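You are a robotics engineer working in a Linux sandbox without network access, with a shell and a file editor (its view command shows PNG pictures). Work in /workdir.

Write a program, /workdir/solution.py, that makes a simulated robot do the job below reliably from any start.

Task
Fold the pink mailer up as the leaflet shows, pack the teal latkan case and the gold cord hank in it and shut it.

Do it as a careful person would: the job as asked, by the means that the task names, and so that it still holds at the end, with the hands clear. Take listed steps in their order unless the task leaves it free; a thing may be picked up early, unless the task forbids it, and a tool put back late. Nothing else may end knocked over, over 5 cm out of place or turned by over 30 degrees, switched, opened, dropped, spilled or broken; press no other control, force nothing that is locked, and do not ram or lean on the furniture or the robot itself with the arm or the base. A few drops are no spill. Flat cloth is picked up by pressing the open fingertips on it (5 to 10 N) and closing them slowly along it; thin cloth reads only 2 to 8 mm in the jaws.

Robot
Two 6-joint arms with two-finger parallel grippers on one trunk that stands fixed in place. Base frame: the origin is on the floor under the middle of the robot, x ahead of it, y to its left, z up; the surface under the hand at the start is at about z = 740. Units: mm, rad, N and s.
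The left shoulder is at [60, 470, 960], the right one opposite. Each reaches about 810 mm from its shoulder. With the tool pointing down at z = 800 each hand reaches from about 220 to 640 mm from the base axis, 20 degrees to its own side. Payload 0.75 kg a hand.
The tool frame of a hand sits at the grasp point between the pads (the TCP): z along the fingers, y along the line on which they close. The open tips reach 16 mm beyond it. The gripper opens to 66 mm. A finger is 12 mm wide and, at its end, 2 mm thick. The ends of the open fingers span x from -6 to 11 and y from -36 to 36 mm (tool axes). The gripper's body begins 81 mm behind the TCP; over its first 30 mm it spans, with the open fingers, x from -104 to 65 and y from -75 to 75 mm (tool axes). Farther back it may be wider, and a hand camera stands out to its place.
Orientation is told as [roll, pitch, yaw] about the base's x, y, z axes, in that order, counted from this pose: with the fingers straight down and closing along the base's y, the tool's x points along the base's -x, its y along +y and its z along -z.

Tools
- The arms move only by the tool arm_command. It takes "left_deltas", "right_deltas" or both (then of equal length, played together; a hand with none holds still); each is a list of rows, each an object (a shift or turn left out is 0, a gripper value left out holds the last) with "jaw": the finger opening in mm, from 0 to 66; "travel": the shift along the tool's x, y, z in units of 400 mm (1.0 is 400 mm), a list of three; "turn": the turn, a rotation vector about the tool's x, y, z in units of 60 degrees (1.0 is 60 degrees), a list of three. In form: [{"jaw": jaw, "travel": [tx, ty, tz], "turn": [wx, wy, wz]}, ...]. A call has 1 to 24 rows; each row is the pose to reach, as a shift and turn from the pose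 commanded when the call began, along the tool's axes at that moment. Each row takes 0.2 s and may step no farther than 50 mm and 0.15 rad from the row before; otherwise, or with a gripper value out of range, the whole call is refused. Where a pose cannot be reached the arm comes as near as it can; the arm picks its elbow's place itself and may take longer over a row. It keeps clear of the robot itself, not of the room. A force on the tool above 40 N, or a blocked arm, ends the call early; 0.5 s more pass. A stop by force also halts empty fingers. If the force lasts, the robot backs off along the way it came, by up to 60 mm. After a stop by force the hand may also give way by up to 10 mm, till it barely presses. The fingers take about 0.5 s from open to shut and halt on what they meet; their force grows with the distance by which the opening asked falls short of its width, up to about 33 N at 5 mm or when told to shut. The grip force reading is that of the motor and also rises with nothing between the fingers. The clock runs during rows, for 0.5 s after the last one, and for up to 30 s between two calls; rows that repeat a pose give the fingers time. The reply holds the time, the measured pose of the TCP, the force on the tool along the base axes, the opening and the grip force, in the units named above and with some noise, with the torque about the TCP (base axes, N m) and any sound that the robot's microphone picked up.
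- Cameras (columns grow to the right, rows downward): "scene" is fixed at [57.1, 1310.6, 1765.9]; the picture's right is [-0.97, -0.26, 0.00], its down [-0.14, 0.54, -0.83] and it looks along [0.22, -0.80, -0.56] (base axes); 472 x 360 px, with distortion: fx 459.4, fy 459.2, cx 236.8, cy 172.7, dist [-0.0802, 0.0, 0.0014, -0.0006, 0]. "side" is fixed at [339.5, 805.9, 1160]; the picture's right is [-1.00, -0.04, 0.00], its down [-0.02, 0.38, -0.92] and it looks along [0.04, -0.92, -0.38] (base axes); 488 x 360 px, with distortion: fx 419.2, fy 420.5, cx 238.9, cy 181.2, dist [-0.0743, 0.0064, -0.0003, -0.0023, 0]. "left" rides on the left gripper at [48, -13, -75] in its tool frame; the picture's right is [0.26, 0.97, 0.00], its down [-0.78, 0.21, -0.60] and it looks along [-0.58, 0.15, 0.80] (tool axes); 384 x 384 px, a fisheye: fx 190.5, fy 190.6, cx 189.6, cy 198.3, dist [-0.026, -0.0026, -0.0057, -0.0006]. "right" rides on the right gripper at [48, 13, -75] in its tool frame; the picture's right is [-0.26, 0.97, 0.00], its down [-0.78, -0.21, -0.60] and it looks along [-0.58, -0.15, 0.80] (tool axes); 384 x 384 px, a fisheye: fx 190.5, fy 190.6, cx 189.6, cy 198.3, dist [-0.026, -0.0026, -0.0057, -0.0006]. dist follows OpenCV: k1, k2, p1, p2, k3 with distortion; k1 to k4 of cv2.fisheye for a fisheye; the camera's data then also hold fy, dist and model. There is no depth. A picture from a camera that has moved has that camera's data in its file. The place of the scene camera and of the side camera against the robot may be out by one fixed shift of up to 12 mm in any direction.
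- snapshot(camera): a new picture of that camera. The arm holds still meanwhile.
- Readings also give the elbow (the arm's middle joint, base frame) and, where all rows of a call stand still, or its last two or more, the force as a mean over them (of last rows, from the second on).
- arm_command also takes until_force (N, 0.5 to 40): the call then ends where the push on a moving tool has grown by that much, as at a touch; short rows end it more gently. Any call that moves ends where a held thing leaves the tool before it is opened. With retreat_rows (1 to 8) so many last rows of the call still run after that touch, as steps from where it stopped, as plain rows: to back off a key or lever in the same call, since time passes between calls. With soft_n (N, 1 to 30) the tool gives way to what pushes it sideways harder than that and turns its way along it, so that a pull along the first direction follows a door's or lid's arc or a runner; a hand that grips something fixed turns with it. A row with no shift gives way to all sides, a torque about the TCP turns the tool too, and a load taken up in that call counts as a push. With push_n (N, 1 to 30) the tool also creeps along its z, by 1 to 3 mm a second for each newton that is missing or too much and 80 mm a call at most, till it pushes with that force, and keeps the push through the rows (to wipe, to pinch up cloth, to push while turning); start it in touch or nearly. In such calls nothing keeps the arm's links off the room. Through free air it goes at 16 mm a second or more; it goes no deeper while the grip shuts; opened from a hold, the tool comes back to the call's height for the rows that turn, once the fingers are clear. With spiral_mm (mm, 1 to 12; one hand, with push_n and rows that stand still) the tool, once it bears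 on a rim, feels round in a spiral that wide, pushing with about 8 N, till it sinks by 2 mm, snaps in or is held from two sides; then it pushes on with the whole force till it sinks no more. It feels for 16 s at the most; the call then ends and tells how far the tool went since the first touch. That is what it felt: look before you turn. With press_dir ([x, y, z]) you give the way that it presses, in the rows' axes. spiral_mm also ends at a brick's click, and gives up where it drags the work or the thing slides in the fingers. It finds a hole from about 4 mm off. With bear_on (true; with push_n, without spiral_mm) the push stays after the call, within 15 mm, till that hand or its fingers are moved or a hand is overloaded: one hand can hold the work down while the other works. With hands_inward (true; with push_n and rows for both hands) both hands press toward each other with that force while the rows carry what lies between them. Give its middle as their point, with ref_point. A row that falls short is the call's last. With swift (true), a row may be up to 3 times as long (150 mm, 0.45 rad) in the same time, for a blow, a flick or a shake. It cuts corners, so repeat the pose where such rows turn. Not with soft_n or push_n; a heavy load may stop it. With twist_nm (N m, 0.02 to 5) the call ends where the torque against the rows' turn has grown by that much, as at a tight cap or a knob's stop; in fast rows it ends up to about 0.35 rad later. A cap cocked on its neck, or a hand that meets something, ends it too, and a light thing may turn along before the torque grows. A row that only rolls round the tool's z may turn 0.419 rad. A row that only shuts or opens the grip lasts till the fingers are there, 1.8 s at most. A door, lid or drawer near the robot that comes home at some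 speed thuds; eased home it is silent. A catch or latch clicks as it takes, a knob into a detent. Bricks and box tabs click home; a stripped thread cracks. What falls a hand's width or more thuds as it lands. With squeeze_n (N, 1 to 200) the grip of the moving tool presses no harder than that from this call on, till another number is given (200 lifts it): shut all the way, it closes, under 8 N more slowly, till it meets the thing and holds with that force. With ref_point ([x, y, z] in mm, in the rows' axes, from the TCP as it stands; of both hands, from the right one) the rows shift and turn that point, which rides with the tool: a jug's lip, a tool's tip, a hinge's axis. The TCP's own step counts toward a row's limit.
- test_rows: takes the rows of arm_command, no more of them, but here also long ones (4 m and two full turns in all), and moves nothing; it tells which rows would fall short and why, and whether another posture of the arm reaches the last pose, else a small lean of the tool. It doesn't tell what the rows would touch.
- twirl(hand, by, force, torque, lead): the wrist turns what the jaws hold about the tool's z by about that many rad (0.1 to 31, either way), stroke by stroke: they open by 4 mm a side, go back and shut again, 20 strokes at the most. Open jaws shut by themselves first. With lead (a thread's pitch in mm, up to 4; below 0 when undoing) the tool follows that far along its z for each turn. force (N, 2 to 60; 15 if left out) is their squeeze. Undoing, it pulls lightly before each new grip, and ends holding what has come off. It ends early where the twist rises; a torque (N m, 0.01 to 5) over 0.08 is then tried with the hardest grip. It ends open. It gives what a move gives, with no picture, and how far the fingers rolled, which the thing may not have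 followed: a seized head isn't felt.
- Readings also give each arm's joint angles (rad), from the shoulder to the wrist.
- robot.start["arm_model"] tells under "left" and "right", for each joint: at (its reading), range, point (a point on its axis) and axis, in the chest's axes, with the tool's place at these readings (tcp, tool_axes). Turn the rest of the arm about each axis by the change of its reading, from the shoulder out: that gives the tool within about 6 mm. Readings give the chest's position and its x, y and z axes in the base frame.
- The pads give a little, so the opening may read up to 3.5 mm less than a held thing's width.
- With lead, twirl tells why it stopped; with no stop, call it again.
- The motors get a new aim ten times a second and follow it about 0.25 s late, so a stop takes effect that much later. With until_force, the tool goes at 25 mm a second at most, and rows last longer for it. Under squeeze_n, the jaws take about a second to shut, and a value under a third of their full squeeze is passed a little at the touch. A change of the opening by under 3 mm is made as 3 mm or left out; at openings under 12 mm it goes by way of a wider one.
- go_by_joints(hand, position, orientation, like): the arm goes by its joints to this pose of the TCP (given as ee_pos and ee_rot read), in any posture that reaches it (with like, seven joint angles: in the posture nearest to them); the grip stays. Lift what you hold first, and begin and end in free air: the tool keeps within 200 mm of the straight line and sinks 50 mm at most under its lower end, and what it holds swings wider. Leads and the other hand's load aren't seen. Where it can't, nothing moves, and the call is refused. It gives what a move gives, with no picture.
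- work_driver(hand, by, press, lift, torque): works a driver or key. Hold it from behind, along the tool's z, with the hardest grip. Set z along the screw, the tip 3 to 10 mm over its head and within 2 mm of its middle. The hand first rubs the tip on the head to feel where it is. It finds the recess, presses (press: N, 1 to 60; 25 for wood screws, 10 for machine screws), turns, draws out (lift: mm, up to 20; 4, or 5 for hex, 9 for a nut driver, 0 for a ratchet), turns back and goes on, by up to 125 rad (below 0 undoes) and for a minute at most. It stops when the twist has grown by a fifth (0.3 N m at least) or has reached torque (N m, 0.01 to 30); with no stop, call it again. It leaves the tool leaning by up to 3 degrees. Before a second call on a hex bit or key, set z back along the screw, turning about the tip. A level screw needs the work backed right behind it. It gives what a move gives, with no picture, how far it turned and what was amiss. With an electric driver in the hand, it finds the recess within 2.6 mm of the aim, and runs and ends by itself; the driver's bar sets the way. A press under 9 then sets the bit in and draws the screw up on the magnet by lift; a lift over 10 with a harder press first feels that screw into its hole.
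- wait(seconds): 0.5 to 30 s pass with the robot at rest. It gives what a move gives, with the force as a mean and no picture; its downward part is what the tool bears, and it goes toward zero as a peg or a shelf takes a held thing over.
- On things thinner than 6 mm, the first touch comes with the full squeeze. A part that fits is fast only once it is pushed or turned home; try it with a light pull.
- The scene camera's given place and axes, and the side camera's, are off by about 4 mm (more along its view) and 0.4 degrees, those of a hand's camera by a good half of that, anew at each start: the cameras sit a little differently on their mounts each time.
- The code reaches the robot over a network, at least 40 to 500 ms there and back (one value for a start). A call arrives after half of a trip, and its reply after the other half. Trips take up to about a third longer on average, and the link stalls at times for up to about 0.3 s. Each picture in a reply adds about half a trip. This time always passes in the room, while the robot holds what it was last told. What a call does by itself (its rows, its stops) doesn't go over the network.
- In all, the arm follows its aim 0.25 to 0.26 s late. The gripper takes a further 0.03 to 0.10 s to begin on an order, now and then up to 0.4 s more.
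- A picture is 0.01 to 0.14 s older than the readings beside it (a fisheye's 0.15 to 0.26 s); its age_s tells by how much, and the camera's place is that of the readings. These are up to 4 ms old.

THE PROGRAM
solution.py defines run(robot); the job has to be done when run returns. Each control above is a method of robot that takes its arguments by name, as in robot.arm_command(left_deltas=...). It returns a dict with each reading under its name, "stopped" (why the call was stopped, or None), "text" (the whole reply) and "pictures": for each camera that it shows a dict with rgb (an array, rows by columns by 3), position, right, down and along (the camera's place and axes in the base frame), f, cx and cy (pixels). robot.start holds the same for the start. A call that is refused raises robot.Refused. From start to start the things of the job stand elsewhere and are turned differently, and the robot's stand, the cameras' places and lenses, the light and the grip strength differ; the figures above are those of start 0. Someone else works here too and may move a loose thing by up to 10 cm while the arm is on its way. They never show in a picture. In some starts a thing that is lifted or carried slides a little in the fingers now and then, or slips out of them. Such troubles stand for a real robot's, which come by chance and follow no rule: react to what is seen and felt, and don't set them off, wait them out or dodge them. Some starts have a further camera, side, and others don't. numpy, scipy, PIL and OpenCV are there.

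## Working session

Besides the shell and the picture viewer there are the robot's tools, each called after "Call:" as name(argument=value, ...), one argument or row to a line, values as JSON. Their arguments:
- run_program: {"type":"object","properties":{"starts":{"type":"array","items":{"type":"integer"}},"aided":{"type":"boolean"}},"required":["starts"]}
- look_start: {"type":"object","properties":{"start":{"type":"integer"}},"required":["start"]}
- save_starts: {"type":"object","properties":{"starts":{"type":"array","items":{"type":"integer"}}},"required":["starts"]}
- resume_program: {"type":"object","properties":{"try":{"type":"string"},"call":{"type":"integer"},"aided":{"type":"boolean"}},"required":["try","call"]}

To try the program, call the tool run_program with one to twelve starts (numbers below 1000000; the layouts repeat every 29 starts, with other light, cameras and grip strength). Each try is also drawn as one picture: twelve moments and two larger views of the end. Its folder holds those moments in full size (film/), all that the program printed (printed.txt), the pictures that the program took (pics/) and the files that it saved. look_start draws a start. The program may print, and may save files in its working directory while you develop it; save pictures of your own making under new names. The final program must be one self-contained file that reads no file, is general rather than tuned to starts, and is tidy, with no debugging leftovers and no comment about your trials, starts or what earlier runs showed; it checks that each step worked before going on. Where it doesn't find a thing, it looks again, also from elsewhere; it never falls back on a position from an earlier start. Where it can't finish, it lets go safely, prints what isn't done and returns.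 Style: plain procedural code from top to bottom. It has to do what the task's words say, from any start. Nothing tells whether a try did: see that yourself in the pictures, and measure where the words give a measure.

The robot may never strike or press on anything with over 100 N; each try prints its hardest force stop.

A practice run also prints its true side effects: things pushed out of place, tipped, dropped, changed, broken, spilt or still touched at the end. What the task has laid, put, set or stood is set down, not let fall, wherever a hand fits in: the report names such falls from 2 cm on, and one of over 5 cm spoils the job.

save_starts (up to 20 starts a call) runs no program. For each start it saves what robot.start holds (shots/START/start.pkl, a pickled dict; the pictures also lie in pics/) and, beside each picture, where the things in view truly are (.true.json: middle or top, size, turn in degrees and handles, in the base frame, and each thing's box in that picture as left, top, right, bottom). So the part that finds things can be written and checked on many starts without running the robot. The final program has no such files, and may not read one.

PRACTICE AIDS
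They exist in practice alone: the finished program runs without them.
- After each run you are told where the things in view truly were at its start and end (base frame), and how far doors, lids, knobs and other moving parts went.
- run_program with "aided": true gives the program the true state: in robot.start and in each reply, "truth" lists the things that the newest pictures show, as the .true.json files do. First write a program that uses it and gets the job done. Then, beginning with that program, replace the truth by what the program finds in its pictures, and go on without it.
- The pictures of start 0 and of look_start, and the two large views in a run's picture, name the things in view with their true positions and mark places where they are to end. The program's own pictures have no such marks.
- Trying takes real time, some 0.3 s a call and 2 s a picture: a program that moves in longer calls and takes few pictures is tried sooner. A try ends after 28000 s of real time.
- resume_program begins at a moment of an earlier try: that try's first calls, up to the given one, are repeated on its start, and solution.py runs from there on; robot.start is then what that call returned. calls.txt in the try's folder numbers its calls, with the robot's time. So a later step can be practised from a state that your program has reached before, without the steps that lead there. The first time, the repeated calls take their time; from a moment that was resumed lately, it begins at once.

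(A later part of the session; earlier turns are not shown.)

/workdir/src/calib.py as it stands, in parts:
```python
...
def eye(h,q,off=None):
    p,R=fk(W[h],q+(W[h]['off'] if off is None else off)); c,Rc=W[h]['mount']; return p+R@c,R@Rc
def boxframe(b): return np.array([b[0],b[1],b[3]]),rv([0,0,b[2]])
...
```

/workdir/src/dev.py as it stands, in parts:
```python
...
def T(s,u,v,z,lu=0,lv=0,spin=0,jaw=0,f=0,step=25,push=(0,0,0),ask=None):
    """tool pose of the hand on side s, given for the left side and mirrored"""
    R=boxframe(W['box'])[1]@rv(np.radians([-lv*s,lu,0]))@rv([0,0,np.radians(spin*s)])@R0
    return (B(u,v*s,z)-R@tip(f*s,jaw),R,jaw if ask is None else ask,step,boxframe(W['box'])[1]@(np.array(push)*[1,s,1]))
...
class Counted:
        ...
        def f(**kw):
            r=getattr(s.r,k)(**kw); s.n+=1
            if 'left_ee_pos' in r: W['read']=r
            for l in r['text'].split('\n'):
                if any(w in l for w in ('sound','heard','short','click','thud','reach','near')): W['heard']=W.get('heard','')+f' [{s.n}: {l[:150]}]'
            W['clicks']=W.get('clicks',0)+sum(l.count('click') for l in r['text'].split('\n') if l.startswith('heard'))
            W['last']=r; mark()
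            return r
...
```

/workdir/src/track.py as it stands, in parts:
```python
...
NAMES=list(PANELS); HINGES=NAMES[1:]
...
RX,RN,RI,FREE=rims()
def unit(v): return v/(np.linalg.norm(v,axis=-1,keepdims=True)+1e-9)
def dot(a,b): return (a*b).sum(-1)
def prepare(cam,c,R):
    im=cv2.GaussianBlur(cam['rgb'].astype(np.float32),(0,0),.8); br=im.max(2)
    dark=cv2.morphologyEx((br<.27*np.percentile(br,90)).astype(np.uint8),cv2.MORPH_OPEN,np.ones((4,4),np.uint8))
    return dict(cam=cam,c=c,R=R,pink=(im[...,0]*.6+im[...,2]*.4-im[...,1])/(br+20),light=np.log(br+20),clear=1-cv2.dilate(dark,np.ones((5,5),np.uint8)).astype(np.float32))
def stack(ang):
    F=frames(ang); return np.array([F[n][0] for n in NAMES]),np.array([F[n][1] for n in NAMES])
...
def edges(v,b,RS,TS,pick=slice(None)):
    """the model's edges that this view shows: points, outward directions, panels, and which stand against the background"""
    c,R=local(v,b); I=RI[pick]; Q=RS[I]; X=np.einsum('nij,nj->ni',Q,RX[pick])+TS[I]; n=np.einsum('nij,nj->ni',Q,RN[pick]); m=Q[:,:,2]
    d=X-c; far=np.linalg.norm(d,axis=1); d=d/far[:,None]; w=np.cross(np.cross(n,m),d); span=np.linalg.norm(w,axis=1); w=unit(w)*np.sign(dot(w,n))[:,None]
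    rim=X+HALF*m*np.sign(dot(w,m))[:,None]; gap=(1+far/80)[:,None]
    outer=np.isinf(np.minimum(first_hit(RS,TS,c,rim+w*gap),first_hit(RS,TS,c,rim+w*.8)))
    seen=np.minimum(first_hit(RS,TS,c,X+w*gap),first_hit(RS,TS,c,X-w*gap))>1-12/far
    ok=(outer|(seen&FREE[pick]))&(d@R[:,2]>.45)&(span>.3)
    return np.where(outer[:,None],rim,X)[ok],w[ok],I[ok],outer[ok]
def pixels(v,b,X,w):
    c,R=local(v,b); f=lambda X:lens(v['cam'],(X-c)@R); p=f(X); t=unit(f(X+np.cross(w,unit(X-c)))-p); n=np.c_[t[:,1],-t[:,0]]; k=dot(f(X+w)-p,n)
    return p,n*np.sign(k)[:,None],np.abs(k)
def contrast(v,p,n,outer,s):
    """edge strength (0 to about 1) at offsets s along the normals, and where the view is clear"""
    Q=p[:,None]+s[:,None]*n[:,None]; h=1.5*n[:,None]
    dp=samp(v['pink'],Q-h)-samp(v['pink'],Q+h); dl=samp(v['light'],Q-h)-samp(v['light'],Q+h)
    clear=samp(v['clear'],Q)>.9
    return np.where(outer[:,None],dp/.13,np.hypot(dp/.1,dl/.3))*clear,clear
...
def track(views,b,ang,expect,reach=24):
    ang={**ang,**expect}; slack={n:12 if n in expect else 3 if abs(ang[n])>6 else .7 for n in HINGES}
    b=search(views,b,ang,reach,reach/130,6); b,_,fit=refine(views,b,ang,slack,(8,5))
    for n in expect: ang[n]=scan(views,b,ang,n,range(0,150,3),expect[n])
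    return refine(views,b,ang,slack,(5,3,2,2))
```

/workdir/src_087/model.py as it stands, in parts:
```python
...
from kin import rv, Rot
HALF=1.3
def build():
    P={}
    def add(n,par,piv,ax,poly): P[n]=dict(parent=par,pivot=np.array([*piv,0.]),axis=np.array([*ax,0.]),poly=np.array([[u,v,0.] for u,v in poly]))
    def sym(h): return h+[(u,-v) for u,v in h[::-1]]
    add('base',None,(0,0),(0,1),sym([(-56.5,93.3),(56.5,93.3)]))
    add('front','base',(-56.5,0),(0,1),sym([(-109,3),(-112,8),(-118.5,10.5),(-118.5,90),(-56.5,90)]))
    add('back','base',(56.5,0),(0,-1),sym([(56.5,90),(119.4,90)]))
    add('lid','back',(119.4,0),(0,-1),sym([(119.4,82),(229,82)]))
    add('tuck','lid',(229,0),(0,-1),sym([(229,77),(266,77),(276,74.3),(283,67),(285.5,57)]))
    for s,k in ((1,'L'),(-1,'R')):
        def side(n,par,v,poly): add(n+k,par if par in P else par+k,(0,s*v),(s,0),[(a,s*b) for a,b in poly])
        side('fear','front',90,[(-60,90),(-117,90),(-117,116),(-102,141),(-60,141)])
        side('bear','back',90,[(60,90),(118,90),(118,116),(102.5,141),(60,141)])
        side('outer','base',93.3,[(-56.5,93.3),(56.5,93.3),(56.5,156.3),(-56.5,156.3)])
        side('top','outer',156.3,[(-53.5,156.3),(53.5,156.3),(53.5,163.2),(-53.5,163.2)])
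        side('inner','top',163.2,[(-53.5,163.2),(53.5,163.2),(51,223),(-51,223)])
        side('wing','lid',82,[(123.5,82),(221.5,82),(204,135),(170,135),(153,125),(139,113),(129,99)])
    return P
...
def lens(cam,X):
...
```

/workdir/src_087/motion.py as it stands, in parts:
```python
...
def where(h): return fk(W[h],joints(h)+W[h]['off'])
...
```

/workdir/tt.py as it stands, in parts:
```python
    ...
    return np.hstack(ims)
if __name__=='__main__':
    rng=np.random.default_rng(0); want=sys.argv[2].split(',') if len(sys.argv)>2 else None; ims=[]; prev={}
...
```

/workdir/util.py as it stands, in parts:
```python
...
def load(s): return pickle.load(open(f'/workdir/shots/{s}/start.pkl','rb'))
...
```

Call:
run_program(
  starts=[5,10,22,19],
  aided=true,
)

```text
start 5: the program ran to its end; ended at 136 s after 117 calls; force stops 0; side effects: none; picture: runs/092_start5/film.png
truly, at the start (base frame, mm): pink mailer middle [389.0, -73.0, 741.0], turned -121.0 degrees; teal latkan case middle [433.0, 301.0, 749.0], turned -83.0 degrees; pink mailer inside top [393.0, -75.0, 743.0], turned -121.0 degrees; gold cord hank middle [448.0, -388.0, 748.0], turned 42.0 degrees; pink mailer right lid wing middle [485.0, -254.0, 741.0], turned to 0.0 degrees (shut 90.0, open 0.0); pink mailer right back ear middle [404.0, -216.0, 741.0], turned to 0.0 degrees (shut 90.0, open 0.0); pink mailer left front ear middle [374.0, 70.0, 741.0], turned to -0.0 degrees (shut 90.0, open 0.0); pink mailer front wall middle [314.0, -28.0, 741.0], turned to 0.0 degrees (shut 90.0, open 0.0); pink mailer left outer wall middle [454.0, 34.0, 741.0], turned to -0.0 degrees (shut 90.0, open 0.0); pink mailer tuck flap middle [610.0, -206.0, 741.0], turned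 to -0.0 degrees (shut 90.0, open 0.0); pink mailer lid middle [539.0, -163.0, 741.0], turned to -0.0 degrees (shut 90.0, open 0.0); pink mailer left wall top middle [472.0, 64.0, 741.0], turned to 0.0 degrees (shut 90.0, open 0.0); pink mailer left inner wall middle [489.0, 93.0, 741.0], turned to 0.0 degrees (shut 90.0, open 0.0); pink mailer right inner wall middle [289.0, -240.0, 741.0], turned to 0.0 degrees (shut 90.0, open 0.0); pink mailer right wall top middle [307.0, -210.0, 741.0], turned to 0.0 degrees (shut 90.0, open 0.0); pink mailer right outer wall middle [325.0, -180.0, 741.0], turned to -0.0 degrees (shut 90.0, open 0.0)
truly, at the end (base frame, mm): pink mailer middle [336.0, -12.0, 742.0], turned -95.0 degrees; teal latkan case middle [433.0, 301.0, 749.0], turned -83.0 degrees; pink mailer inside top [340.0, -12.0, 743.0], turned -95.0 degrees; gold cord hank middle [448.0, -388.0, 748.0], turned 42.0 degrees; pink mailer right outer wall middle [325.0, -136.0, 742.0], turned to -0.0 degrees (shut 90.0, open 0.0); pink mailer left outer wall middle [347.0, 113.0, 742.0], turned to -0.0 degrees (shut 90.0, open 0.0); pink mailer left front ear middle [260.0, 110.0, 742.0], turned to 0.0 degrees (shut 90.0, open 0.0); pink mailer left wall top middle [350.0, 148.0, 742.0], turned to 0.4 degrees (shut 90.0, open 0.0); pink mailer right wall top middle [322.0, -171.0, 742.0], turned to 0.4 degrees (shut 90.0, open 0.0); pink mailer right front ear middle [240.0, -119.0, 742.0], turned to 0.0 degrees (shut 90.0, open 0.0); pink mailer left inner wall middle [353.0, 182.0, 742.0], turned to 0.1 degrees (shut 90.0, open 0.0); pink mailer right inner wall middle [319.0, -205.0, 742.0], turned to 0.1 degrees (shut 90.0, open 0.0); pink mailer right back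 ear middle [413.0, -134.0, 742.0], turned to 0.0 degrees (shut 90.0, open 0.0); pink mailer left back ear middle [433.0, 95.0, 742.0], turned to 0.0 degrees (shut 90.0, open 0.0); pink mailer front wall middle [249.0, -4.0, 742.0], turned to 0.0 degrees (shut 90.0, open 0.0); pink mailer back wall middle [424.0, -19.0, 742.0], turned to -0.0 degrees (shut 90.0, open 0.0)
truly, parts that move: pink mailer right lid wing turns from 90 (shut) to 0 (open) degrees: 0 at the start, 0 to 0 on the way, 0 at the end; pink mailer right back ear turns from 90 (shut) to 0 (open) degrees: 0 at the start, 0 to 0 on the way, 0 at the end; pink mailer left front ear turns from 90 (shut) to 0 (open) degrees: -0 at the start, -0 to -0 on the way, 0 at the end; pink mailer front wall turns from 90 (shut) to 0 (open) degrees: 0 at the start, 0 to 0 on the way, 0 at the end; pink mailer left outer wall turns from 90 (shut) to 0 (open) degrees: -0 at the start, -0 to -0 on the way, -0 at the end; pink mailer tuck flap turns from 90 (shut) to 0 (open) degrees: -0 at the start, -0 to -0 on the way, -0 at the end; pink mailer lid turns from 90 (shut) to 0 (open) degrees: -0 at the start, -0 to -0 on the way, -0 at the end; pink mailer left wall top turns from 90 (shut) to 0 (open) degrees: 0 at the start, -0.1 to 0.4 on the way, 0.4 at the end
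DONE 117 0 137

start 10: the program ran to its end; ended at 118 s after 117 calls; force stops 0; side effects: none; picture: runs/092_start10/film.png
truly, at the start (base frame, mm): pink mailer middle [270.0, -23.0, 741.0], turned -92.0 degrees; teal latkan case middle [337.0, 325.0, 749.0], turned 169.0 degrees; pink mailer inside top [274.0, -23.0, 743.0], turned -92.0 degrees; gold cord hank middle [378.0, -316.0, 748.0], turned 30.0 degrees; pink mailer right back ear middle [352.0, -141.0, 741.0], turned to 0.0 degrees (shut 90.0, open 0.0); pink mailer right outer wall middle [265.0, -148.0, 741.0], turned to -0.0 degrees (shut 90.0, open 0.0); pink mailer right wall top middle [263.0, -182.0, 741.0], turned to 0.0 degrees (shut 90.0, open 0.0); pink mailer right inner wall middle [262.0, -217.0, 741.0], turned to 0.0 degrees (shut 90.0, open 0.0); pink mailer back wall middle [358.0, -26.0, 741.0], turned to -0.0 degrees (shut 90.0, open 0.0); pink mailer left inner wall middle [277.0, 171.0, 741.0], turned to 0.0 degrees (shut 90.0, open 0.0); pink mailer left wall top middle [276.0, 137.0, 741.0], turned to 0.0 degrees (shut 90.0, open 0.0); pink mailer right lid wing middle [440.0, -135.0, 741.0], turned to 0.0 degrees (shut 90.0, open 0.0); pink mailer left back ear middle [361.0, 89.0, 741.0], turned to 0.0 degrees (shut 90.0, open 0.0); pink mailer left outer wall middle [275.0, 102.0, 741.0], turned to -0.0 degrees (shut 90.0, open 0.0); pink mailer right front ear middle [179.0, -134.0, 741.0], turned to -0.0 degrees (shut 90.0, open 0.0); pink mailer lid middle [444.0, -30.0, 741.0], turned to -0.0 degrees (shut 90.0, open 0.0)
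truly, at the end (base frame, mm): pink mailer middle [327.0, 2.0, 742.0], turned -92.0 degrees; teal latkan case middle [337.0, 325.0, 749.0], turned 169.0 degrees; pink mailer inside top [331.0, 2.0, 743.0], turned -92.0 degrees; gold cord hank middle [378.0, -316.0, 748.0], turned 30.0 degrees; pink mailer left outer wall middle [332.0, 127.0, 742.0], turned to -0.0 degrees (shut 90.0, open 0.0); pink mailer right outer wall middle [322.0, -123.0, 742.0], turned to -0.0 degrees (shut 90.0, open 0.0); pink mailer right wall top middle [320.0, -158.0, 742.0], turned to 0.6 degrees (shut 90.0, open 0.0); pink mailer left front ear middle [245.0, 121.0, 742.0], turned to 0.0 degrees (shut 90.0, open 0.0); pink mailer left wall top middle [334.0, 162.0, 742.0], turned to 0.3 degrees (shut 90.0, open 0.0); pink mailer right front ear middle [236.0, -109.0, 742.0], turned to 0.0 degrees (shut 90.0, open 0.0); pink mailer right inner wall middle [319.0, -192.0, 742.0], turned to 0.1 degrees (shut 90.0, open 0.0); pink mailer left inner wall middle [335.0, 196.0, 742.0], turned to 0.2 degrees (shut 90.0, open 0.0); pink mailer left back ear middle [419.0, 113.0, 742.0], turned to 0.0 degrees (shut 90.0, open 0.0); pink mailer right back ear middle [409.0, -117.0, 742.0], turned to 0.1 degrees (shut 90.0, open 0.0); pink mailer front wall middle [240.0, 6.0, 742.0], turned to 0.1 degrees (shut 90.0, open 0.0); pink mailer back wall middle [415.0, -2.0, 742.0], turned to -0.0 degrees (shut 90.0, open 0.0)
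truly, parts that move: pink mailer right back ear turns from 90 (shut) to 0 (open) degrees: 0 at the start, 0 to 0.1 on the way, 0.1 at the end; pink mailer right outer wall turns from 90 (shut) to 0 (open) degrees: -0 at the start, -0.1 to -0 on the way, -0 at the end; pink mailer right wall top turns from 90 (shut) to 0 (open) degrees: 0 at the start, -0.1 to 0.6 on the way, 0.6 at the end; pink mailer right inner wall turns from 90 (shut) to 0 (open) degrees: 0 at the start, 0 to 0.2 on the way, 0.1 at the end; pink mailer back wall turns from 90 (shut) to 0 (open) degrees: -0 at the start, -0 to -0 on the way, -0 at the end; pink mailer left inner wall turns from 90 (shut) to 0 (open) degrees: 0 at the start, 0 to 0.2 on the way, 0.2 at the end; pink mailer left wall top turns from 90 (shut) to 0 (open) degrees: 0 at the start, -0.2 to 0.3 on the way, 0.3 at the end; pink mailer right lid wing turns from 90 (shut) to 0 (open) degrees: 0 at the start, 0 to 0 on the way, 0 at the end
DONE 117 0 123

start 22: the program ran to its end; ended at 154 s after 117 calls; force stops 0; side effects: none; picture: runs/092_start22/film.png
truly, at the start (base frame, mm): pink mailer middle [297.0, 32.0, 741.0], turned -96.0 degrees; teal latkan case middle [380.0, 342.0, 749.0], turned -172.0 degrees; pink mailer inside top [301.0, 32.0, 743.0], turned -96.0 degrees; gold cord hank middle [357.0, -264.0, 748.0], turned -17.0 degrees; pink mailer right back ear middle [371.0, -91.0, 741.0], turned to 0.0 degrees (shut 90.0, open 0.0); pink mailer right outer wall middle [284.0, -92.0, 741.0], turned to -0.0 degrees (shut 90.0, open 0.0); pink mailer right wall top middle [281.0, -127.0, 741.0], turned to 0.0 degrees (shut 90.0, open 0.0); pink mailer right inner wall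 middle [277.0, -161.0, 741.0], turned to 0.0 degrees (shut 90.0, open 0.0); pink mailer right lid wing middle [460.0, -90.0, 741.0], turned to 0.0 degrees (shut 90.0, open 0.0); pink mailer back wall middle [384.0, 24.0, 741.0], turned to -0.0 degrees (shut 90.0, open 0.0); pink mailer right front ear middle [199.0, -73.0, 741.0], turned to -0.0 degrees (shut 90.0, open 0.0); pink mailer lid middle [470.0, 15.0, 741.0], turned to -0.0 degrees (shut 90.0, open 0.0); pink mailer front wall middle [209.0, 41.0, 741.0], turned to 0.0 degrees (shut 90.0, open 0.0); pink mailer left outer wall middle [309.0, 157.0, 741.0], turned to -0.0 degrees (shut 90.0, open 0.0); pink mailer left wall top middle [313.0, 191.0, 741.0], turned to 0.0 degrees (shut 90.0, open 0.0); pink mailer left inner wall middle [316.0, 226.0, 741.0], turned to 0.0 degrees (shut 90.0, open 0.0)
truly, at the end (base frame, mm): pink mailer middle [322.0, -1.0, 742.0], turned -91.0 degrees; teal latkan case middle [380.0, 342.0, 749.0], turned -172.0 degrees; pink mailer inside top [326.0, -1.0, 743.0], turned -91.0 degrees; gold cord hank middle [362.0, -273.0, 748.0], turned -24.0 degrees; pink mailer left outer wall middle [325.0, 124.0, 742.0], turned to -0.0 degrees (shut 90.0, open 0.0); pink mailer right outer wall middle [320.0, -126.0, 742.0], turned to -0.0 degrees (shut 90.0, open 0.0); pink mailer left wall top middle [325.0, 159.0, 742.0], turned to 0.5 degrees (shut 90.0, open 0.0); pink mailer right wall top middle [319.0, -161.0, 742.0], turned to 0.4 degrees (shut 90.0, open 0.0); pink mailer left front ear middle [238.0, 116.0, 742.0], turned to 0.0 degrees (shut 90.0, open 0.0); pink mailer right front ear middle [233.0, -114.0, 742.0], turned to 0.0 degrees (shut 90.0, open 0.0); pink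 mailer left inner wall middle [326.0, 193.0, 742.0], turned to 0.1 degrees (shut 90.0, open 0.0); pink mailer right inner wall middle [318.0, -195.0, 742.0], turned to 0.1 degrees (shut 90.0, open 0.0); pink mailer left back ear middle [411.0, 112.0, 742.0], turned to 0.0 degrees (shut 90.0, open 0.0); pink mailer right back ear middle [406.0, -117.0, 742.0], turned to 0.0 degrees (shut 90.0, open 0.0); pink mailer front wall middle [234.0, 1.0, 742.0], turned to 0.0 degrees (shut 90.0, open 0.0); pink mailer back wall middle [410.0, -2.0, 742.0], turned to -0.0 degrees (shut 90.0, open 0.0)
truly, parts that move: pink mailer right back ear turns from 90 (shut) to 0 (open) degrees: 0 at the start, 0 to 0 on the way, 0 at the end; pink mailer right outer wall turns from 90 (shut) to 0 (open) degrees: -0 at the start, -0 to -0 on the way, -0 at the end; pink mailer right wall top turns from 90 (shut) to 0 (open) degrees: 0 at the start, -0.1 to 0.4 on the way, 0.4 at the end; pink mailer right inner wall turns from 90 (shut) to 0 (open) degrees: 0 at the start, 0 to 0.1 on the way, 0.1 at the end; pink mailer right lid wing turns from 90 (shut) to 0 (open) degrees: 0 at the start, 0 to 0 on the way, 0 at the end; pink mailer back wall turns from 90 (shut) to 0 (open) degrees: -0 at the start, -0 to -0 on the way, -0 at the end; pink mailer right front ear turns from 90 (shut) to 0 (open) degrees: -0 at the start, -0 to -0 on the way, 0 at the end; pink mailer lid turns from 90 (shut) to 0 (open) degrees: -0 at the start, -0 to -0 on the way, 0 at the end
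DONE 117 0 150

start 19: the program ran to its end; ended at 179 s after 117 calls; force stops 0; side effects: none; picture: runs/092_start19/film.png
truly, at the start (base frame, mm): pink mailer middle [371.0, 12.0, 741.0], turned -60.0 degrees; teal latkan case middle [480.0, 314.0, 749.0], turned 97.0 degrees; pink mailer inside top [374.0, 14.0, 743.0], turned -60.0 degrees; gold cord hank middle [398.0, -280.0, 748.0], turned -14.0 degrees; pink mailer right front ear middle [353.0, -131.0, 741.0], turned to -0.0 degrees (shut 90.0, open 0.0); pink mailer front wall middle [295.0, -31.0, 741.0], turned to 0.0 degrees (shut 90.0, open 0.0); pink mailer right outer wall middle [433.0, -96.0, 741.0], turned to -0.0 degrees (shut 90.0, open 0.0); pink mailer right wall top middle [450.0, -126.0, 741.0], turned to 0.0 degrees (shut 90.0, open 0.0); pink mailer left lid wing middle [470.0, 191.0, 741.0], turned to 0.0 degrees (shut 90.0, open 0.0); pink mailer left back ear middle [389.0, 155.0, 741.0], turned to 0.0 degrees (shut 90.0, open 0.0); pink mailer right inner wall middle [467.0, -156.0, 741.0], turned to 0.0 degrees (shut 90.0, open 0.0); pink mailer right back ear middle [503.0, -44.0, 741.0], turned to 0.0 degrees (shut 90.0, open 0.0); pink mailer left inner wall middle [274.0, 181.0, 741.0], turned to 0.0 degrees (shut 90.0, open 0.0); pink mailer left wall top middle [291.0, 151.0, 741.0], turned to -0.0 degrees (shut 90.0, open 0.0); pink mailer left outer wall middle [308.0, 121.0, 741.0], turned to -0.0 degrees (shut 90.0, open 0.0); pink mailer back wall middle [447.0, 56.0, 741.0], turned to -0.0 degrees (shut 90.0, open 0.0)
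truly, at the end (base frame, mm): pink mailer middle [348.0, 1.0, 742.0], turned -79.0 degrees; teal latkan case middle [480.0, 314.0, 749.0], turned 97.0 degrees; pink mailer inside top [352.0, 2.0, 743.0], turned -79.0 degrees; gold cord hank middle [398.0, -280.0, 748.0], turned -14.0 degrees; pink mailer right outer wall middle [372.0, -121.0, 742.0], turned to -0.0 degrees (shut 90.0, open 0.0); pink mailer left outer wall middle [323.0, 124.0, 742.0], turned to -0.0 degrees (shut 90.0, open 0.0); pink mailer right wall top middle [379.0, -155.0, 742.0], turned to 0.4 degrees (shut 90.0, open 0.0); pink mailer right front ear middle [285.0, -128.0, 742.0], turned to 0.0 degrees (shut 90.0, open 0.0); pink mailer left wall top middle [316.0, 158.0, 742.0], turned to 0.3 degrees (shut 90.0, open 0.0); pink mailer left front ear middle [240.0, 97.0, 742.0], turned to 0.0 degrees (shut 90.0, open 0.0); pink mailer right inner wall middle [386.0, -189.0, 742.0], turned to 0.1 degrees (shut 90.0, open 0.0); pink mailer left inner wall middle [309.0, 192.0, 742.0], turned to 0.1 degrees (shut 90.0, open 0.0); pink mailer right back ear middle [455.0, -94.0, 742.0], turned to 0.0 degrees (shut 90.0, open 0.0); pink mailer left back ear middle [410.0, 131.0, 742.0], turned to 0.0 degrees (shut 90.0, open 0.0); pink mailer front wall middle [262.0, -16.0, 742.0], turned to 0.0 degrees (shut 90.0, open 0.0); pink mailer back wall middle [434.0, 19.0, 742.0], turned to -0.0 degrees (shut 90.0, open 0.0)
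truly, parts that move: pink mailer right front ear turns from 90 (shut) to 0 (open) degrees: -0 at the start, -0 to -0 on the way, 0 at the end; pink mailer front wall turns from 90 (shut) to 0 (open) degrees: 0 at the start, 0 to 0 on the way, 0 at the end; pink mailer right outer wall turns from 90 (shut) to 0 (open) degrees: -0 at the start, -0 to -0 on the way, -0 at the end; pink mailer right wall top turns from 90 (shut) to 0 (open) degrees: 0 at the start, -0.1 to 0.4 on the way, 0.4 at the end; pink mailer left lid wing turns from 90 (shut) to 0 (open) degrees: 0 at the start, 0 to 0 on the way, 0 at the end; pink mailer left back ear turns from 90 (shut) to 0 (open) degrees: 0 at the start, 0 to 0 on the way, 0 at the end; pink mailer right inner wall turns from 90 (shut) to 0 (open) degrees: 0 at the start, 0 to 0.1 on the way, 0.1 at the end; pink mailer right back ear turns from 90 (shut) to 0 (open) degrees: 0 at the start, 0 to 0 on the way, 0 at the end
DONE 117 0 172
```

```bash
cd /workdir && cat > an8.py <<'E'
import sys,pickle; sys.path.insert(0,'src')
from dev import *
for st in (5,10,22,19):
    D,A,box=pickle.load(open(f'runs/092_start{st}/cal.pkl','rb')); W.update(A)
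    for h in HANDS:
        V=[d for d in D if d['h']==h and d['kind']=='view']; e=np.array([d['q']-d['want'] for d in V])*1000; w=np.array([d['way'] for d in V])
        fit=[np.linalg.lstsq(np.c_[np.ones(len(e)),w[:,j]],e[:,j],rcond=None) for j in range(6)]
        print(st,h[0],'mean',np.array([f[0][0] for f in fit]),'way',np.array([f[0][1] for f in fit]),'rms',np.array([np.sqrt(f[1][0]/len(e)) if len(f[1]) else 0 for f in fit]))
    M=[d for d in D if d['kind'] in('early','move')]; V=[d for d in D if d['kind']=='view']
    print('   settle mm',np.array([np.linalg.norm(fk(W[a['h']],a['q'])[0]-fk(W[a['h']],b['q'])[0]) for a,b in zip(M,V)])[:16])
E
python3 an8.py
```

```text
5 l mean [-1.1  2.5 -1.5  0.5  2.7 -2. ] way [2.9 0.3 1.4 4.1 1.9 1.9] rms [2.  2.2 2.8 3.2 2.2 4.4]
5 r mean [-0.5  1.6  1.3  0.3 -1.4 -1.8] way [2.1 0.5 4.8 4.2 1.9 0.7] rms [1.6 3.5 1.9 3.  3.  3.4]
   settle mm [1.  0.9 1.5 1.2 0.6 0.8 0.7 1.4 0.7 0.4 1.  0.9 0.7 1.1 1.3 0.8]
10 l mean [-0.4  4.   0.5 -0.3 -1.6  0.2] way [3.4 0.4 5.4 6.3 4.3 4.8] rms [2.1 2.6 5.3 4.8 4.2 5.8]
10 r mean [ 1.  -0.8  0.1 -1.2  1.3  2. ] way [ 1.2 -2.4  2.2  4.   4.1  2. ] rms [2.1 2.7 3.5 3.3 3.2 4.4]
   settle mm [1.4 0.7 1.5 1.1 2.3 2.7 2.2 0.9 0.8 1.9 0.8 0.6 0.8 1.1 0.  1.1]
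22 l mean [-0.7  0.4  2.5 -0.1 -3.3 -0.4] way [2.4 3.  3.5 5.3 5.  4.8] rms [1.4 3.1 4.  1.8 3.6 3.3]
22 r mean [-0.2 -0.9  2.1 -0.3  0.4 -0.7] way [ 2.6 -0.5  7.2  5.1  4.4  1.5] rms [2.8 5.4 5.6 2.9 4.7 4.4]
   settle mm [1.  0.7 2.1 2.  0.7 0.5 1.7 1.  1.  0.6 1.4 0.5 0.7 0.7 1.4 0.5]
19 l mean [ 0.5  0.8  0.7 -0.7  0.   1.1] way [ 2.1 -1.3  6.3  3.7  4.7  2.6] rms [2.2 2.7 3.4 5.2 3.7 6.1]
19 r mean [ 0.4  3.6  1.2 -3.  -0.6  2. ] way [ 2.3 -1.8  4.1  4.4  2.   3.5] rms [1.7 2.1 2.8 2.9 3.9 4.3]
   settle mm [0.6 1.3 1.1 1.7 0.9 0.7 0.6 1.1 1.  0.8 0.6 0.7 0.3 1.6 1.2 0.9]
```

```bash
cd /workdir && cat > an9.py <<'E'
import sys,pickle; sys.path.insert(0,'src')
from dev import *
import track as K
from util import save,up
def obs(cam,c,R,b,Wd):
    v=K.prepare(cam,c,R); X,w,I,o=K.edges(v,b,*K.stack({})); X,w=X[o],w[o]
    if len(X)<5: return X,X[:,:2],X[:,0]
    p,n,k=K.pixels(v,b,X,w); s=np.arange(-Wd,Wd+.01,.125); g,cl=K.contrast(v,p,n,o[o],s); i=g.argmax(1); u=(g.max(1)>.5)&cl.all(1)&(i>0)&(i<len(s)-1)
    return X[u],n[u],(K.dot(p,n)+s[i])[u]
def grav(h,q):
    a=W[h]; p,R,J=fk(a,q,True); c=p-R[:,2]*140; return (J[:3]+np.cross(J[3:].T,c-p).T)[2]/400
def campose2(x,d,model):
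    h=d['h']; y=x[4:].reshape(2,-1)[HANDS.index(h)]; q=d['q']+y[:6]/200
    if 'g' in model: q=q+y[12:18]*grav(h,d['q'])/200
    if 'w' in model: q=q+y[18:24]*d['way']/200
    if 's' in model: q=q+y[24:30]*(d['q']-W[h]['mid'])/200
    p,R=fk(W[h],q); c,Rc=W[h]['mount']; return p+R@(c+y[6:9]),R@rv(y[9:12]/200)@Rc,p,R
def fit(V,box,model,x=None,O=None):
    x0=np.r_[box*[1,1,200,1],np.zeros(60)]; x0[3]=741.4; sig=np.r_[30,30,30,3,np.tile([6]*6+[1]*3+[.5]*3+[6]*6+[1]*6+[3]*6,2)]
    if x is None:
        x=x0.copy()
        for k,h in enumerate(HANDS): x[4+30*k:10+30*k]=W[h]['off']*200
    for Wd in ((8,5,3) if O is None else (3,)):
        if O is None or Wd!=3 or O==[]: Ob=[obs(d['cam'],*campose2(x,d,model)[:2],x[:4]/[1,1,200,1],Wd) for d in V]
        else: Ob=O
        def res(x):
            o,RB=boxframe(x[:4]/[1,1,200,1]); out=[]
            for d,(X,n,tg) in zip(V,Ob): c,R=campose2(x,d,model)[:2]; out.append(K.dot(lens(d['cam'],(X@RB.T+o-c)@R),n)-tg)
            return out
        for it in range(3):
            e=np.concatenate(res(x)); J=np.array([np.concatenate(res(x+v))-e for v in np.eye(len(x))*.05]).T/.05; w=1/(1+(e/(Wd/5))**2)/(Wd/2)**2
            x=x-np.linalg.solve(J.T@(J*w[:,None])+np.diag(sig**-2.),J.T@(w*e)+(x-x0)/sig**2)
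    return x,Ob,res(x)
if __name__=='__main__':
  for st in map(int,sys.argv[1].split(',')):
    D,A,box=pickle.load(open(f'runs/092_start{st}/cal.pkl','rb')); W.update(A); V=[d for d in D if d['kind']=='view']
    for h in HANDS: W[h]['mid']=np.mean([d['q'] for d in V if d['h']==h],0)
    x,O,e=fit(V,box,'gws')
    for m in ('','g','w','s','gws'):
        y,_,e=fit(V,box,m,x.copy(),O); E=np.concatenate(e); Tz=[[(lambda p,R:min((p+R@[a,b,17])[2] for a in(-1.5,8) for b in (-2.4,2.4))-y[3]-1.4)(*campose2(y,d,m)[2:]) for d in D if d['kind']=='touch' and d['h']==h] for h in HANDS]
        print(st,f'{m:3s} med {np.median(abs(E)):.2f} mean {np.mean(np.clip(E,-1,1)):.2f} p90 {np.percentile(abs(E),90):.2f} box',(y[:3]/[1,1,200]-V[0]['tbox'])*[1,1,57.3],y[3].round(1),'touch',*[np.array(t).reshape(5,3).mean(0) for t in Tz],'sd',np.array([np.std(t[1::3]) for t in Tz]))
        if m in ('','gws'): print('    ',y[4:34][:12 if not m else 30],'\n    ',y[34:][:12 if not m else 30])
E
python3 an9.py 5,10
```

```text
5     med 0.41 mean -0.05 p90 1.13 box [1.  2.7 0.8] 741.7 touch [-1.  -0.8 -1. ] [-0.9 -0.8 -0.8] sd [0.2 0.4]
     [ 1.7  0.5 -1.6 -7.7  3.9  2.4 -1.1  0.4  0.9 -2.4 -1.9 -0. ] 
     [ 3.3 -0.5  0.9 -2.8 -9.4  6.   0.6  0.4 -0.5  1.4 -0.8  0. ]
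5 g   med 0.37 mean -0.04 p90 1.05 box [3.2 3.3 0.7] 740.3 touch [-0.7 -0.5 -0.7] [-0.7 -0.6 -0.5] sd [0.3 0.4]
5 w   med 0.40 mean -0.04 p90 1.10 box [1.6 2.6 0.9] 741.2 touch [-0.6 -0.4 -0.5] [-1.3 -1.2 -1.2] sd [0.2 0.4]
5 s   med 0.39 mean -0.03 p90 1.08 box [5.3 2.7 0.6] 739.5 touch [-1.  -0.8 -0.9] [-0.8 -0.6 -0.6] sd [0.3 0.4]
5 gws med 0.35 mean -0.02 p90 1.04 box [6.6 3.2 0.6] 738.3 touch [-0.6 -0.4 -0.6] [-0.9 -0.8 -0.8] sd [0.2 0.4]
     [ 0.   3.3 -6.7 -8.   4.1  0.4 -0.9  0.5  0.9 -2.4 -1.9 -0.   0.  -0.4 -3.4 -0.7  2.4 -0.   0.1 -0.  -0.1  0.  -0.4  0.2 -1.6 -0.7  1.2  0.  -0.2 -0.3] 
     [  1.8   1.9  -1.2  -3.  -10.3   5.1   0.4   0.6  -0.2   1.4  -0.5   0.    0.   -0.9   0.7   4.   -4.5   0.   -0.1   0.    0.2  -0.1   0.3  -0.1  -1.   -2.   -0.1   0.7  -0.6   0.3]
10     med 0.38 mean -0.02 p90 1.06 box [-3.1  1.8  1. ] 741.1 touch [-1.5 -1.7 -2.1] [-0.1 -0.2 -0.1] sd [0.1 0.4]
     [-2.1  1.6 -2.4 -0.8 11.4 -0.4 -0.3  0.5 -0.4 -1.7 -0.2 -0. ] 
     [ 4.  -0.6  0.9 -4.8 -5.2  7.5 -0.5  0.5 -0.2  1.4 -1.9  0. ]
10 g   med 0.35 mean -0.02 p90 1.03 box [-1.6  2.4  1. ] 739.2 touch [-1.  -1.2 -1.6] [0.1 0.  0.1] sd [0.1 0.4]
10 w   med 0.36 mean -0.02 p90 1.04 box [-3.  2.  1.] 740.3 touch [-1.1 -1.3 -1.6] [0.1 0.  0.1] sd [0.1 0.3]
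10 s   med 0.36 mean -0.01 p90 1.05 box [-0.1  2.2  1.1] 739.2 touch [-1.1 -1.3 -1.7] [-0.3 -0.4 -0.3] sd [0.2 0.5]
10 gws med 0.31 mean -0.00 p90 1.01 box [0.6 3.4 1. ] 737.8 touch [-0.8 -0.9 -1.3] [-0.5 -0.5 -0.5] sd [0.1 0.3]
     [-3.6  3.  -4.6 -0.9 10.9 -2.1 -0.   0.8 -0.2 -1.3 -0.4 -0.   0.  -0.5 -1.9  0.1 -2.   0.  -0.1  0.1  0.  -0.2  0.  -0.2 -0.6 -1.3  0.4 -0.1  0.4  0.1] 
     [ 3.3  2.3 -2.3 -4.6 -5.6  6.5 -0.3  0.5 -0.4  1.5 -1.9  0.   0.  -0.5 -0.4  3.9 -1.9  0.  -0.2 -0.2 -0.  -0.5 -0.  -0.5 -1.7 -0.4  1.2  1.   0.8  0.5]
```

```bash
cd /workdir && python3 - <<'E'
s=open('src/track.py').read()
s=s.replace("rim=X+HALF*m*np.sign(dot(w,m))[:,None]; gap","free=FREE[pick]; rim=X+HALF*m*np.where(free,-np.sign(dot(d,m)),np.sign(dot(w,m)))[:,None]; gap")
s=s.replace("ok=(outer|(seen&FREE[pick]))&(d@R[:,2]>.45)&(span>.3)","outer&=~free|(np.abs(dot(d,m))>.12); ok=(outer|(seen&free))&(d@R[:,2]>.45)&(span>.3)")
open('src/track.py','w').write(s)
s=open('src/model.py').read().replace('HALF=1.3','HALF=1.4'); open('src/model.py','w').write(s)
E
cat > an10.py <<'E'
from an9 import *
acc=[]
for st in (5,10,22,19):
    D,A,box=pickle.load(open(f'runs/092_start{st}/cal.pkl','rb')); W.update(A); V=[d for d in D if d['kind']=='view']
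    x,O,e=fit(V,box,''); b=x[:4]/[1,1,200,1]
    for d,(X,n,tg),r in zip(V,O,e):
        c,R=campose2(x,d,'')[:2]; o,RB=boxframe(b); f=lambda X:lens(d['cam'],(X@RB.T+o-c)@R)
        j=np.linalg.norm(X[:,None,:2]-K.RX[:,:2],axis=2).argmin(1); k=K.dot(f(X+K.RN[j])-f(X),n); face=K.dot(K.RN[j],K.unit(RB.T@(c-o)-X))
        acc.append(np.c_[j,-r,k,face,np.full(len(j),st*2+HANDS.index(d['h']))])
A=np.vstack(acc); A=A[(A[:,2]>.4)&(abs(A[:,1])<2.5)]
print('by facing',[(a,np.median(A[(A[:,3]>a)&(A[:,3]<a+.25),1]).round(2)) for a in np.arange(-.75,.7,.25)])
print('by cam',[np.median(A[A[:,4]==a,1]).round(2) for a in np.unique(A[:,4])])
last=None; out={}
for j in range(len(K.RX)):
    m=A[:,0]==j
    if m.sum()>8: out.setdefault((K.NAMES[K.RI[j]],*K.RN[j][:2].round(1)),[]).append(np.median(A[m,1]/A[m,2]))
for k,v in out.items(): print(k[0],np.array(k[1:]),np.array(v)[::1+len(v)//9],end='; ')
E
python3 an10.py | sed 's/np.float64//g; s/  */ /g'
```

```text
by facing [((-0.75), (-0.1)), ((-0.5), (-0.01)), ((-0.25), (0.05)), ((0.0), (0.11)), ((0.25), (0.52)), ((0.5), (1.18))]
by cam [(0.07), (0.04), (-0.0), (0.02), (0.02), (0.07), (-0.02), (0.02)]
front [-0.9 -0.5] [0.3]; front [-0.4 -0.9] [0.2]; front [-1. -0.] [0.1 0.7 0.5 0.3 0.4 0.6 0.7 0.5]; front [-0.4 0.9] [1.]; front [-0.9 0.5] [0.8]; back [ 1. -0.] [-1.2 -1.3]; lid [-0. 1.] [0.1]; lid [-0. -1.] [-0.1]; tuck [-0. 1.] [ 0.7 -0.2 0.1 0.2 -0.1 -0.2 -0.5]; tuck [0.3 1. ] [-0.9 -1.4]; tuck [0.7 0.7] [-1. -0.9]; tuck [ 0.7 -0.7] [-1.2 -1.1]; tuck [ 0.3 -1. ] [-1. -0.5]; tuck [-0. -1.] [-0.4 -0.1 -0.1 0.1 0.1 0. 0.6]; fearL [-1. -0.] [-0.5 -0.7 -0.7 -1.3 -1.7]; fearL [-0.9 0.5] [-1.4 -1.2 -1.2 -0.9 -0.8]; fearL [-0. 1.] [ 0. 0.3 0.3 0.4 0.3 0.4 0.2 -0.4]; bearL [1. 0.] [-1.3 -1.3 -1.5 -1.9 -2.1]; bearL [0.8 0.5] [-1.8 -1.4 -1. -1. -0.7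]; bearL [0. 1.] [-0. 0.4 0.4 0.3 0.4 0.3 0.3 -0.7]; outerL [1. 0.] [1.1 1.6 1.5 1.3]; outerL [0. 1.] [-0.1 -0.1]; outerL [-1. 0.] [0.6 0.6 0.8 0.4]; topL [1. 0.] [0.3]; topL [-1. 0.] [-0.3]; innerL [1. 0.] [ 0.2 0.2 0.1 0.1 -0. -0.2]; innerL [0. 1.] [-0.2 2.4 0.3 -0.1 -0.1 2.5 -0.1]; innerL [-1. 0.] [-0.5 -0.5 -0.4 -0.4 -0.4 -0.5]; wingL [0.9 0.3] [ 1.3 0.4 0.3 0.1 0. -0.6]; wingL [0. 1.] [-0.4 0.1 0.1 -0. -0.1 -0.1]; wingL [-0.5 0.9] [0.8 1. ]; wingL [-0.7 0.8] [0.4 0.7 0.3]; wingL [-0.8 0.6] [1. 1.2 1.2]; wingL [-1. 0.3] [1. 1.6 0.7]; fearR [-1. 0.] [-0.2 -0.9 -1.1 -1.3 -1.9]; fearR [-0.9 -0.5] [-1.6 -1.5 -1.1 -1. -0.9]; fearR [ 0. -1.] [ 0.1 0.4 0.4 0.4 0.2 0.3 0.2 -0.4]; bearR [ 1. -0.] [-1.2 -1.3 -1.3 -1.7 -2.2]; bearR [ 0.8 -0.5] [-1.8 -1.2 -1. -0.7 -0.8]; bearR [-0. -1.] [ 0.4 0.4 0.5 0.5 0.4 0.5 0.6 -0.4]; outerR [ 1. -0.] [0.9 1.6 1.7 1.3]; outerR [-0. -1.] [ 0. -0.]; outerR [-1. -0.] [ 0.5 0.9 0.8 -0.6]; topR [ 1. -0.] [0.4]; topR [-1. -0.] [-0.4]; innerR [ 1. -0.] [ 0.3 0.4 0.4 0.1 0.1 -0.4]; innerR [-0. -1.] [-0.4 2.5 0.4 -0.1 -0.1 2.4 -0.2]; innerR [-1. -0.] [-0.5 -0.4 -0.3 -0.3 -0.5 -0.5]; wingR [ 0.9 -0.3] [ 1.4 0.8 0.2 -0. 0.1 -0.8]; wingR [-0. -1.] [-0.2 0.2 0.3 0.3 0.3 0.1]; wingR [-0.5 -0.9] [1.1 0.4]; wingR [-0.7 -0.8] [0.6 0.9 0.7]; wingR [-0.8 -0.6] [1. 1.3 1.2]; wingR [-1. -0.3] [1.1 1.8]; 
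```

```bash
cd /workdir && python3 - <<'E'
s=open('src/model.py').read()
s=s.replace("[(-109,3),(-112,8),(-118.5,10.5),(-118.5,90),(-56.5,90)]","[(-109.4,3),(-112.6,7.7),(-118.7,10),(-118.7,90),(-56.5,90)]")
s=s.replace("[(229,77),(266,77),(276,74.3),(283,67),(285.5,57)]","[(229,77.2),(265,76.8),(275,73.6),(282,66.4),(285,57)]")
s=s.replace("[(-60,90),(-117,90),(-117,116),(-102,141),(-60,141)]","[(-60,90),(-116.7,90),(-115.5,115.5),(-101.3,141.3),(-60,141.3)]")
s=s.replace("[(60,90),(118,90),(118,116),(102.5,141),(60,141)]","[(60,90),(116.7,90),(115.5,115.5),(101.3,141.3),(60,141.3)]")
s=s.replace("[(-56.5,93.3),(56.5,93.3),(56.5,156.3),(-56.5,156.3)]","[(-57.5,93.3),(57.5,93.3),(57.5,156.3),(-57.5,156.3)]")
s=s.replace("[(123.5,82),(221.5,82),(204,135),(170,135),(153,125),(139,113),(129,99)]","[(123,82),(222.5,82),(203.2,135),(168.6,135),(152.5,125.7),(138.3,113.5),(127.6,99.3)]")
open('src/model.py','w').write(s)
s=open('src/track.py').read()
s=s.replace("np.where(free,-np.sign(dot(d,m)),","np.where(free,-np.sign(dot(d,m))*(dot(d,n)>0),")
open('src/track.py','w').write(s)
s=open('an10.py').read()
s=s.replace("np.array(v)[::1+len(v)//9],end","np.array(v) if k[0]=='innerL' else np.round([v[0],np.median(v),v[-1]],1),end").replace("for k,v in out.items(): print","for k,v in out.items():\n  if k[0][-1]!='R': print")
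open('an10.py','w').write(s)
E
python3 an10.py | sed 's/np.float64//g; s/  */ /g'
```

```text
by facing [((-0.75), (-0.06)), ((-0.5), (-0.0)), ((-0.25), (-0.01)), ((0.0), (-0.04)), ((0.25), (-0.04)), ((0.5), (0.06))]
by cam [(0.04), (0.0), (-0.02), (-0.02), (-0.03), (0.01), (-0.06), (-0.0)]
front [-0.8 -0.6] [-0.3 -0.3 -0.3]; front [-0.4 -0.9] [-0.5 -0.5 -0.5]; front [-1. -0.] [ 0.1 0.4 -0.3]; front [-0.4 0.9] [-0.3 -0.3 -0.3]; front [-0.8 0.6] [-0. -0. -0.]; lid [-0. 1.] [-0.6 -0.6 -0.6]; lid [-0. -1.] [-0.6 -0.6 -0.6]; tuck [0. 1.] [ 0.7 -0.2 -0.3]; tuck [0.3 1. ] [-0.3 -0.6 -0.9]; tuck [0.7 0.7] [-0.2 -0.4 -0.6]; tuck [ 0.7 -0.7] [-0.7 -0.5 -0.2]; tuck [ 0.3 -1. ] [-0.4 -0.5 -0.5]; tuck [ 0. -1.] [-0.3 0. 1.4]; fearL [-1. 0.] [ 0.3 0.1 -0.1]; fearL [-0.9 0.5] [ 0.2 0.1 -0.1]; fearL [-0. 1.] [-0. 0.1 -0.6]; bearL [1. 0.] [-0.2 -0.2 -0.2]; bearL [0.9 0.5] [ 0.1 0.1 -0.1]; bearL [0. 1.] [-0.1 0.1 -0.7]; outerL [1. 0.] [-0.5 -0. -0.1]; outerL [0. 1.] [ 0. -0. -0.1]; outerL [-1. 0.] [-0.3 -0.1 -0.1]; topL [1. 0.] [-0. -0. -0.]; topL [-1. 0.] [-0.1 -0.1 -0.1]; innerL [1. 0.] [-0.2 -0.2 -0.1 -0.1 -0.2 -0.2 -0.2 -0.3 -0.3 -0.4 -0.6]; innerL [0. 1.] [-0.3 -0.1 1.8 2.5 2.4 2.5 0.4 -0.2 -0.1 -0.2 -0.1 -0.2 -0. 0.3 2.5 2.5 2.5 1.8 0. -0.4]; innerL [-1. 0.] [-0.5 -0.4 -0.4 -0.2 -0.3 -0.2 -0.2 -0.2 -0.2 -0.2 -0.3]; wingL [0.9 0.3] [-0.1 -0.4 -0.4]; wingL [0. 1.] [-0.2 -0.1 -0.3]; wingL [-0.5 0.9] [-0. -0.3 -0.5]; wingL [-0.7 0.8] [-0.7 -0.3 -0.2]; wingL [-0.8 0.6] [-0.1 0.4 0.4]; wingL [-1. 0.3] [0.4 0.6 0.8]; 
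```

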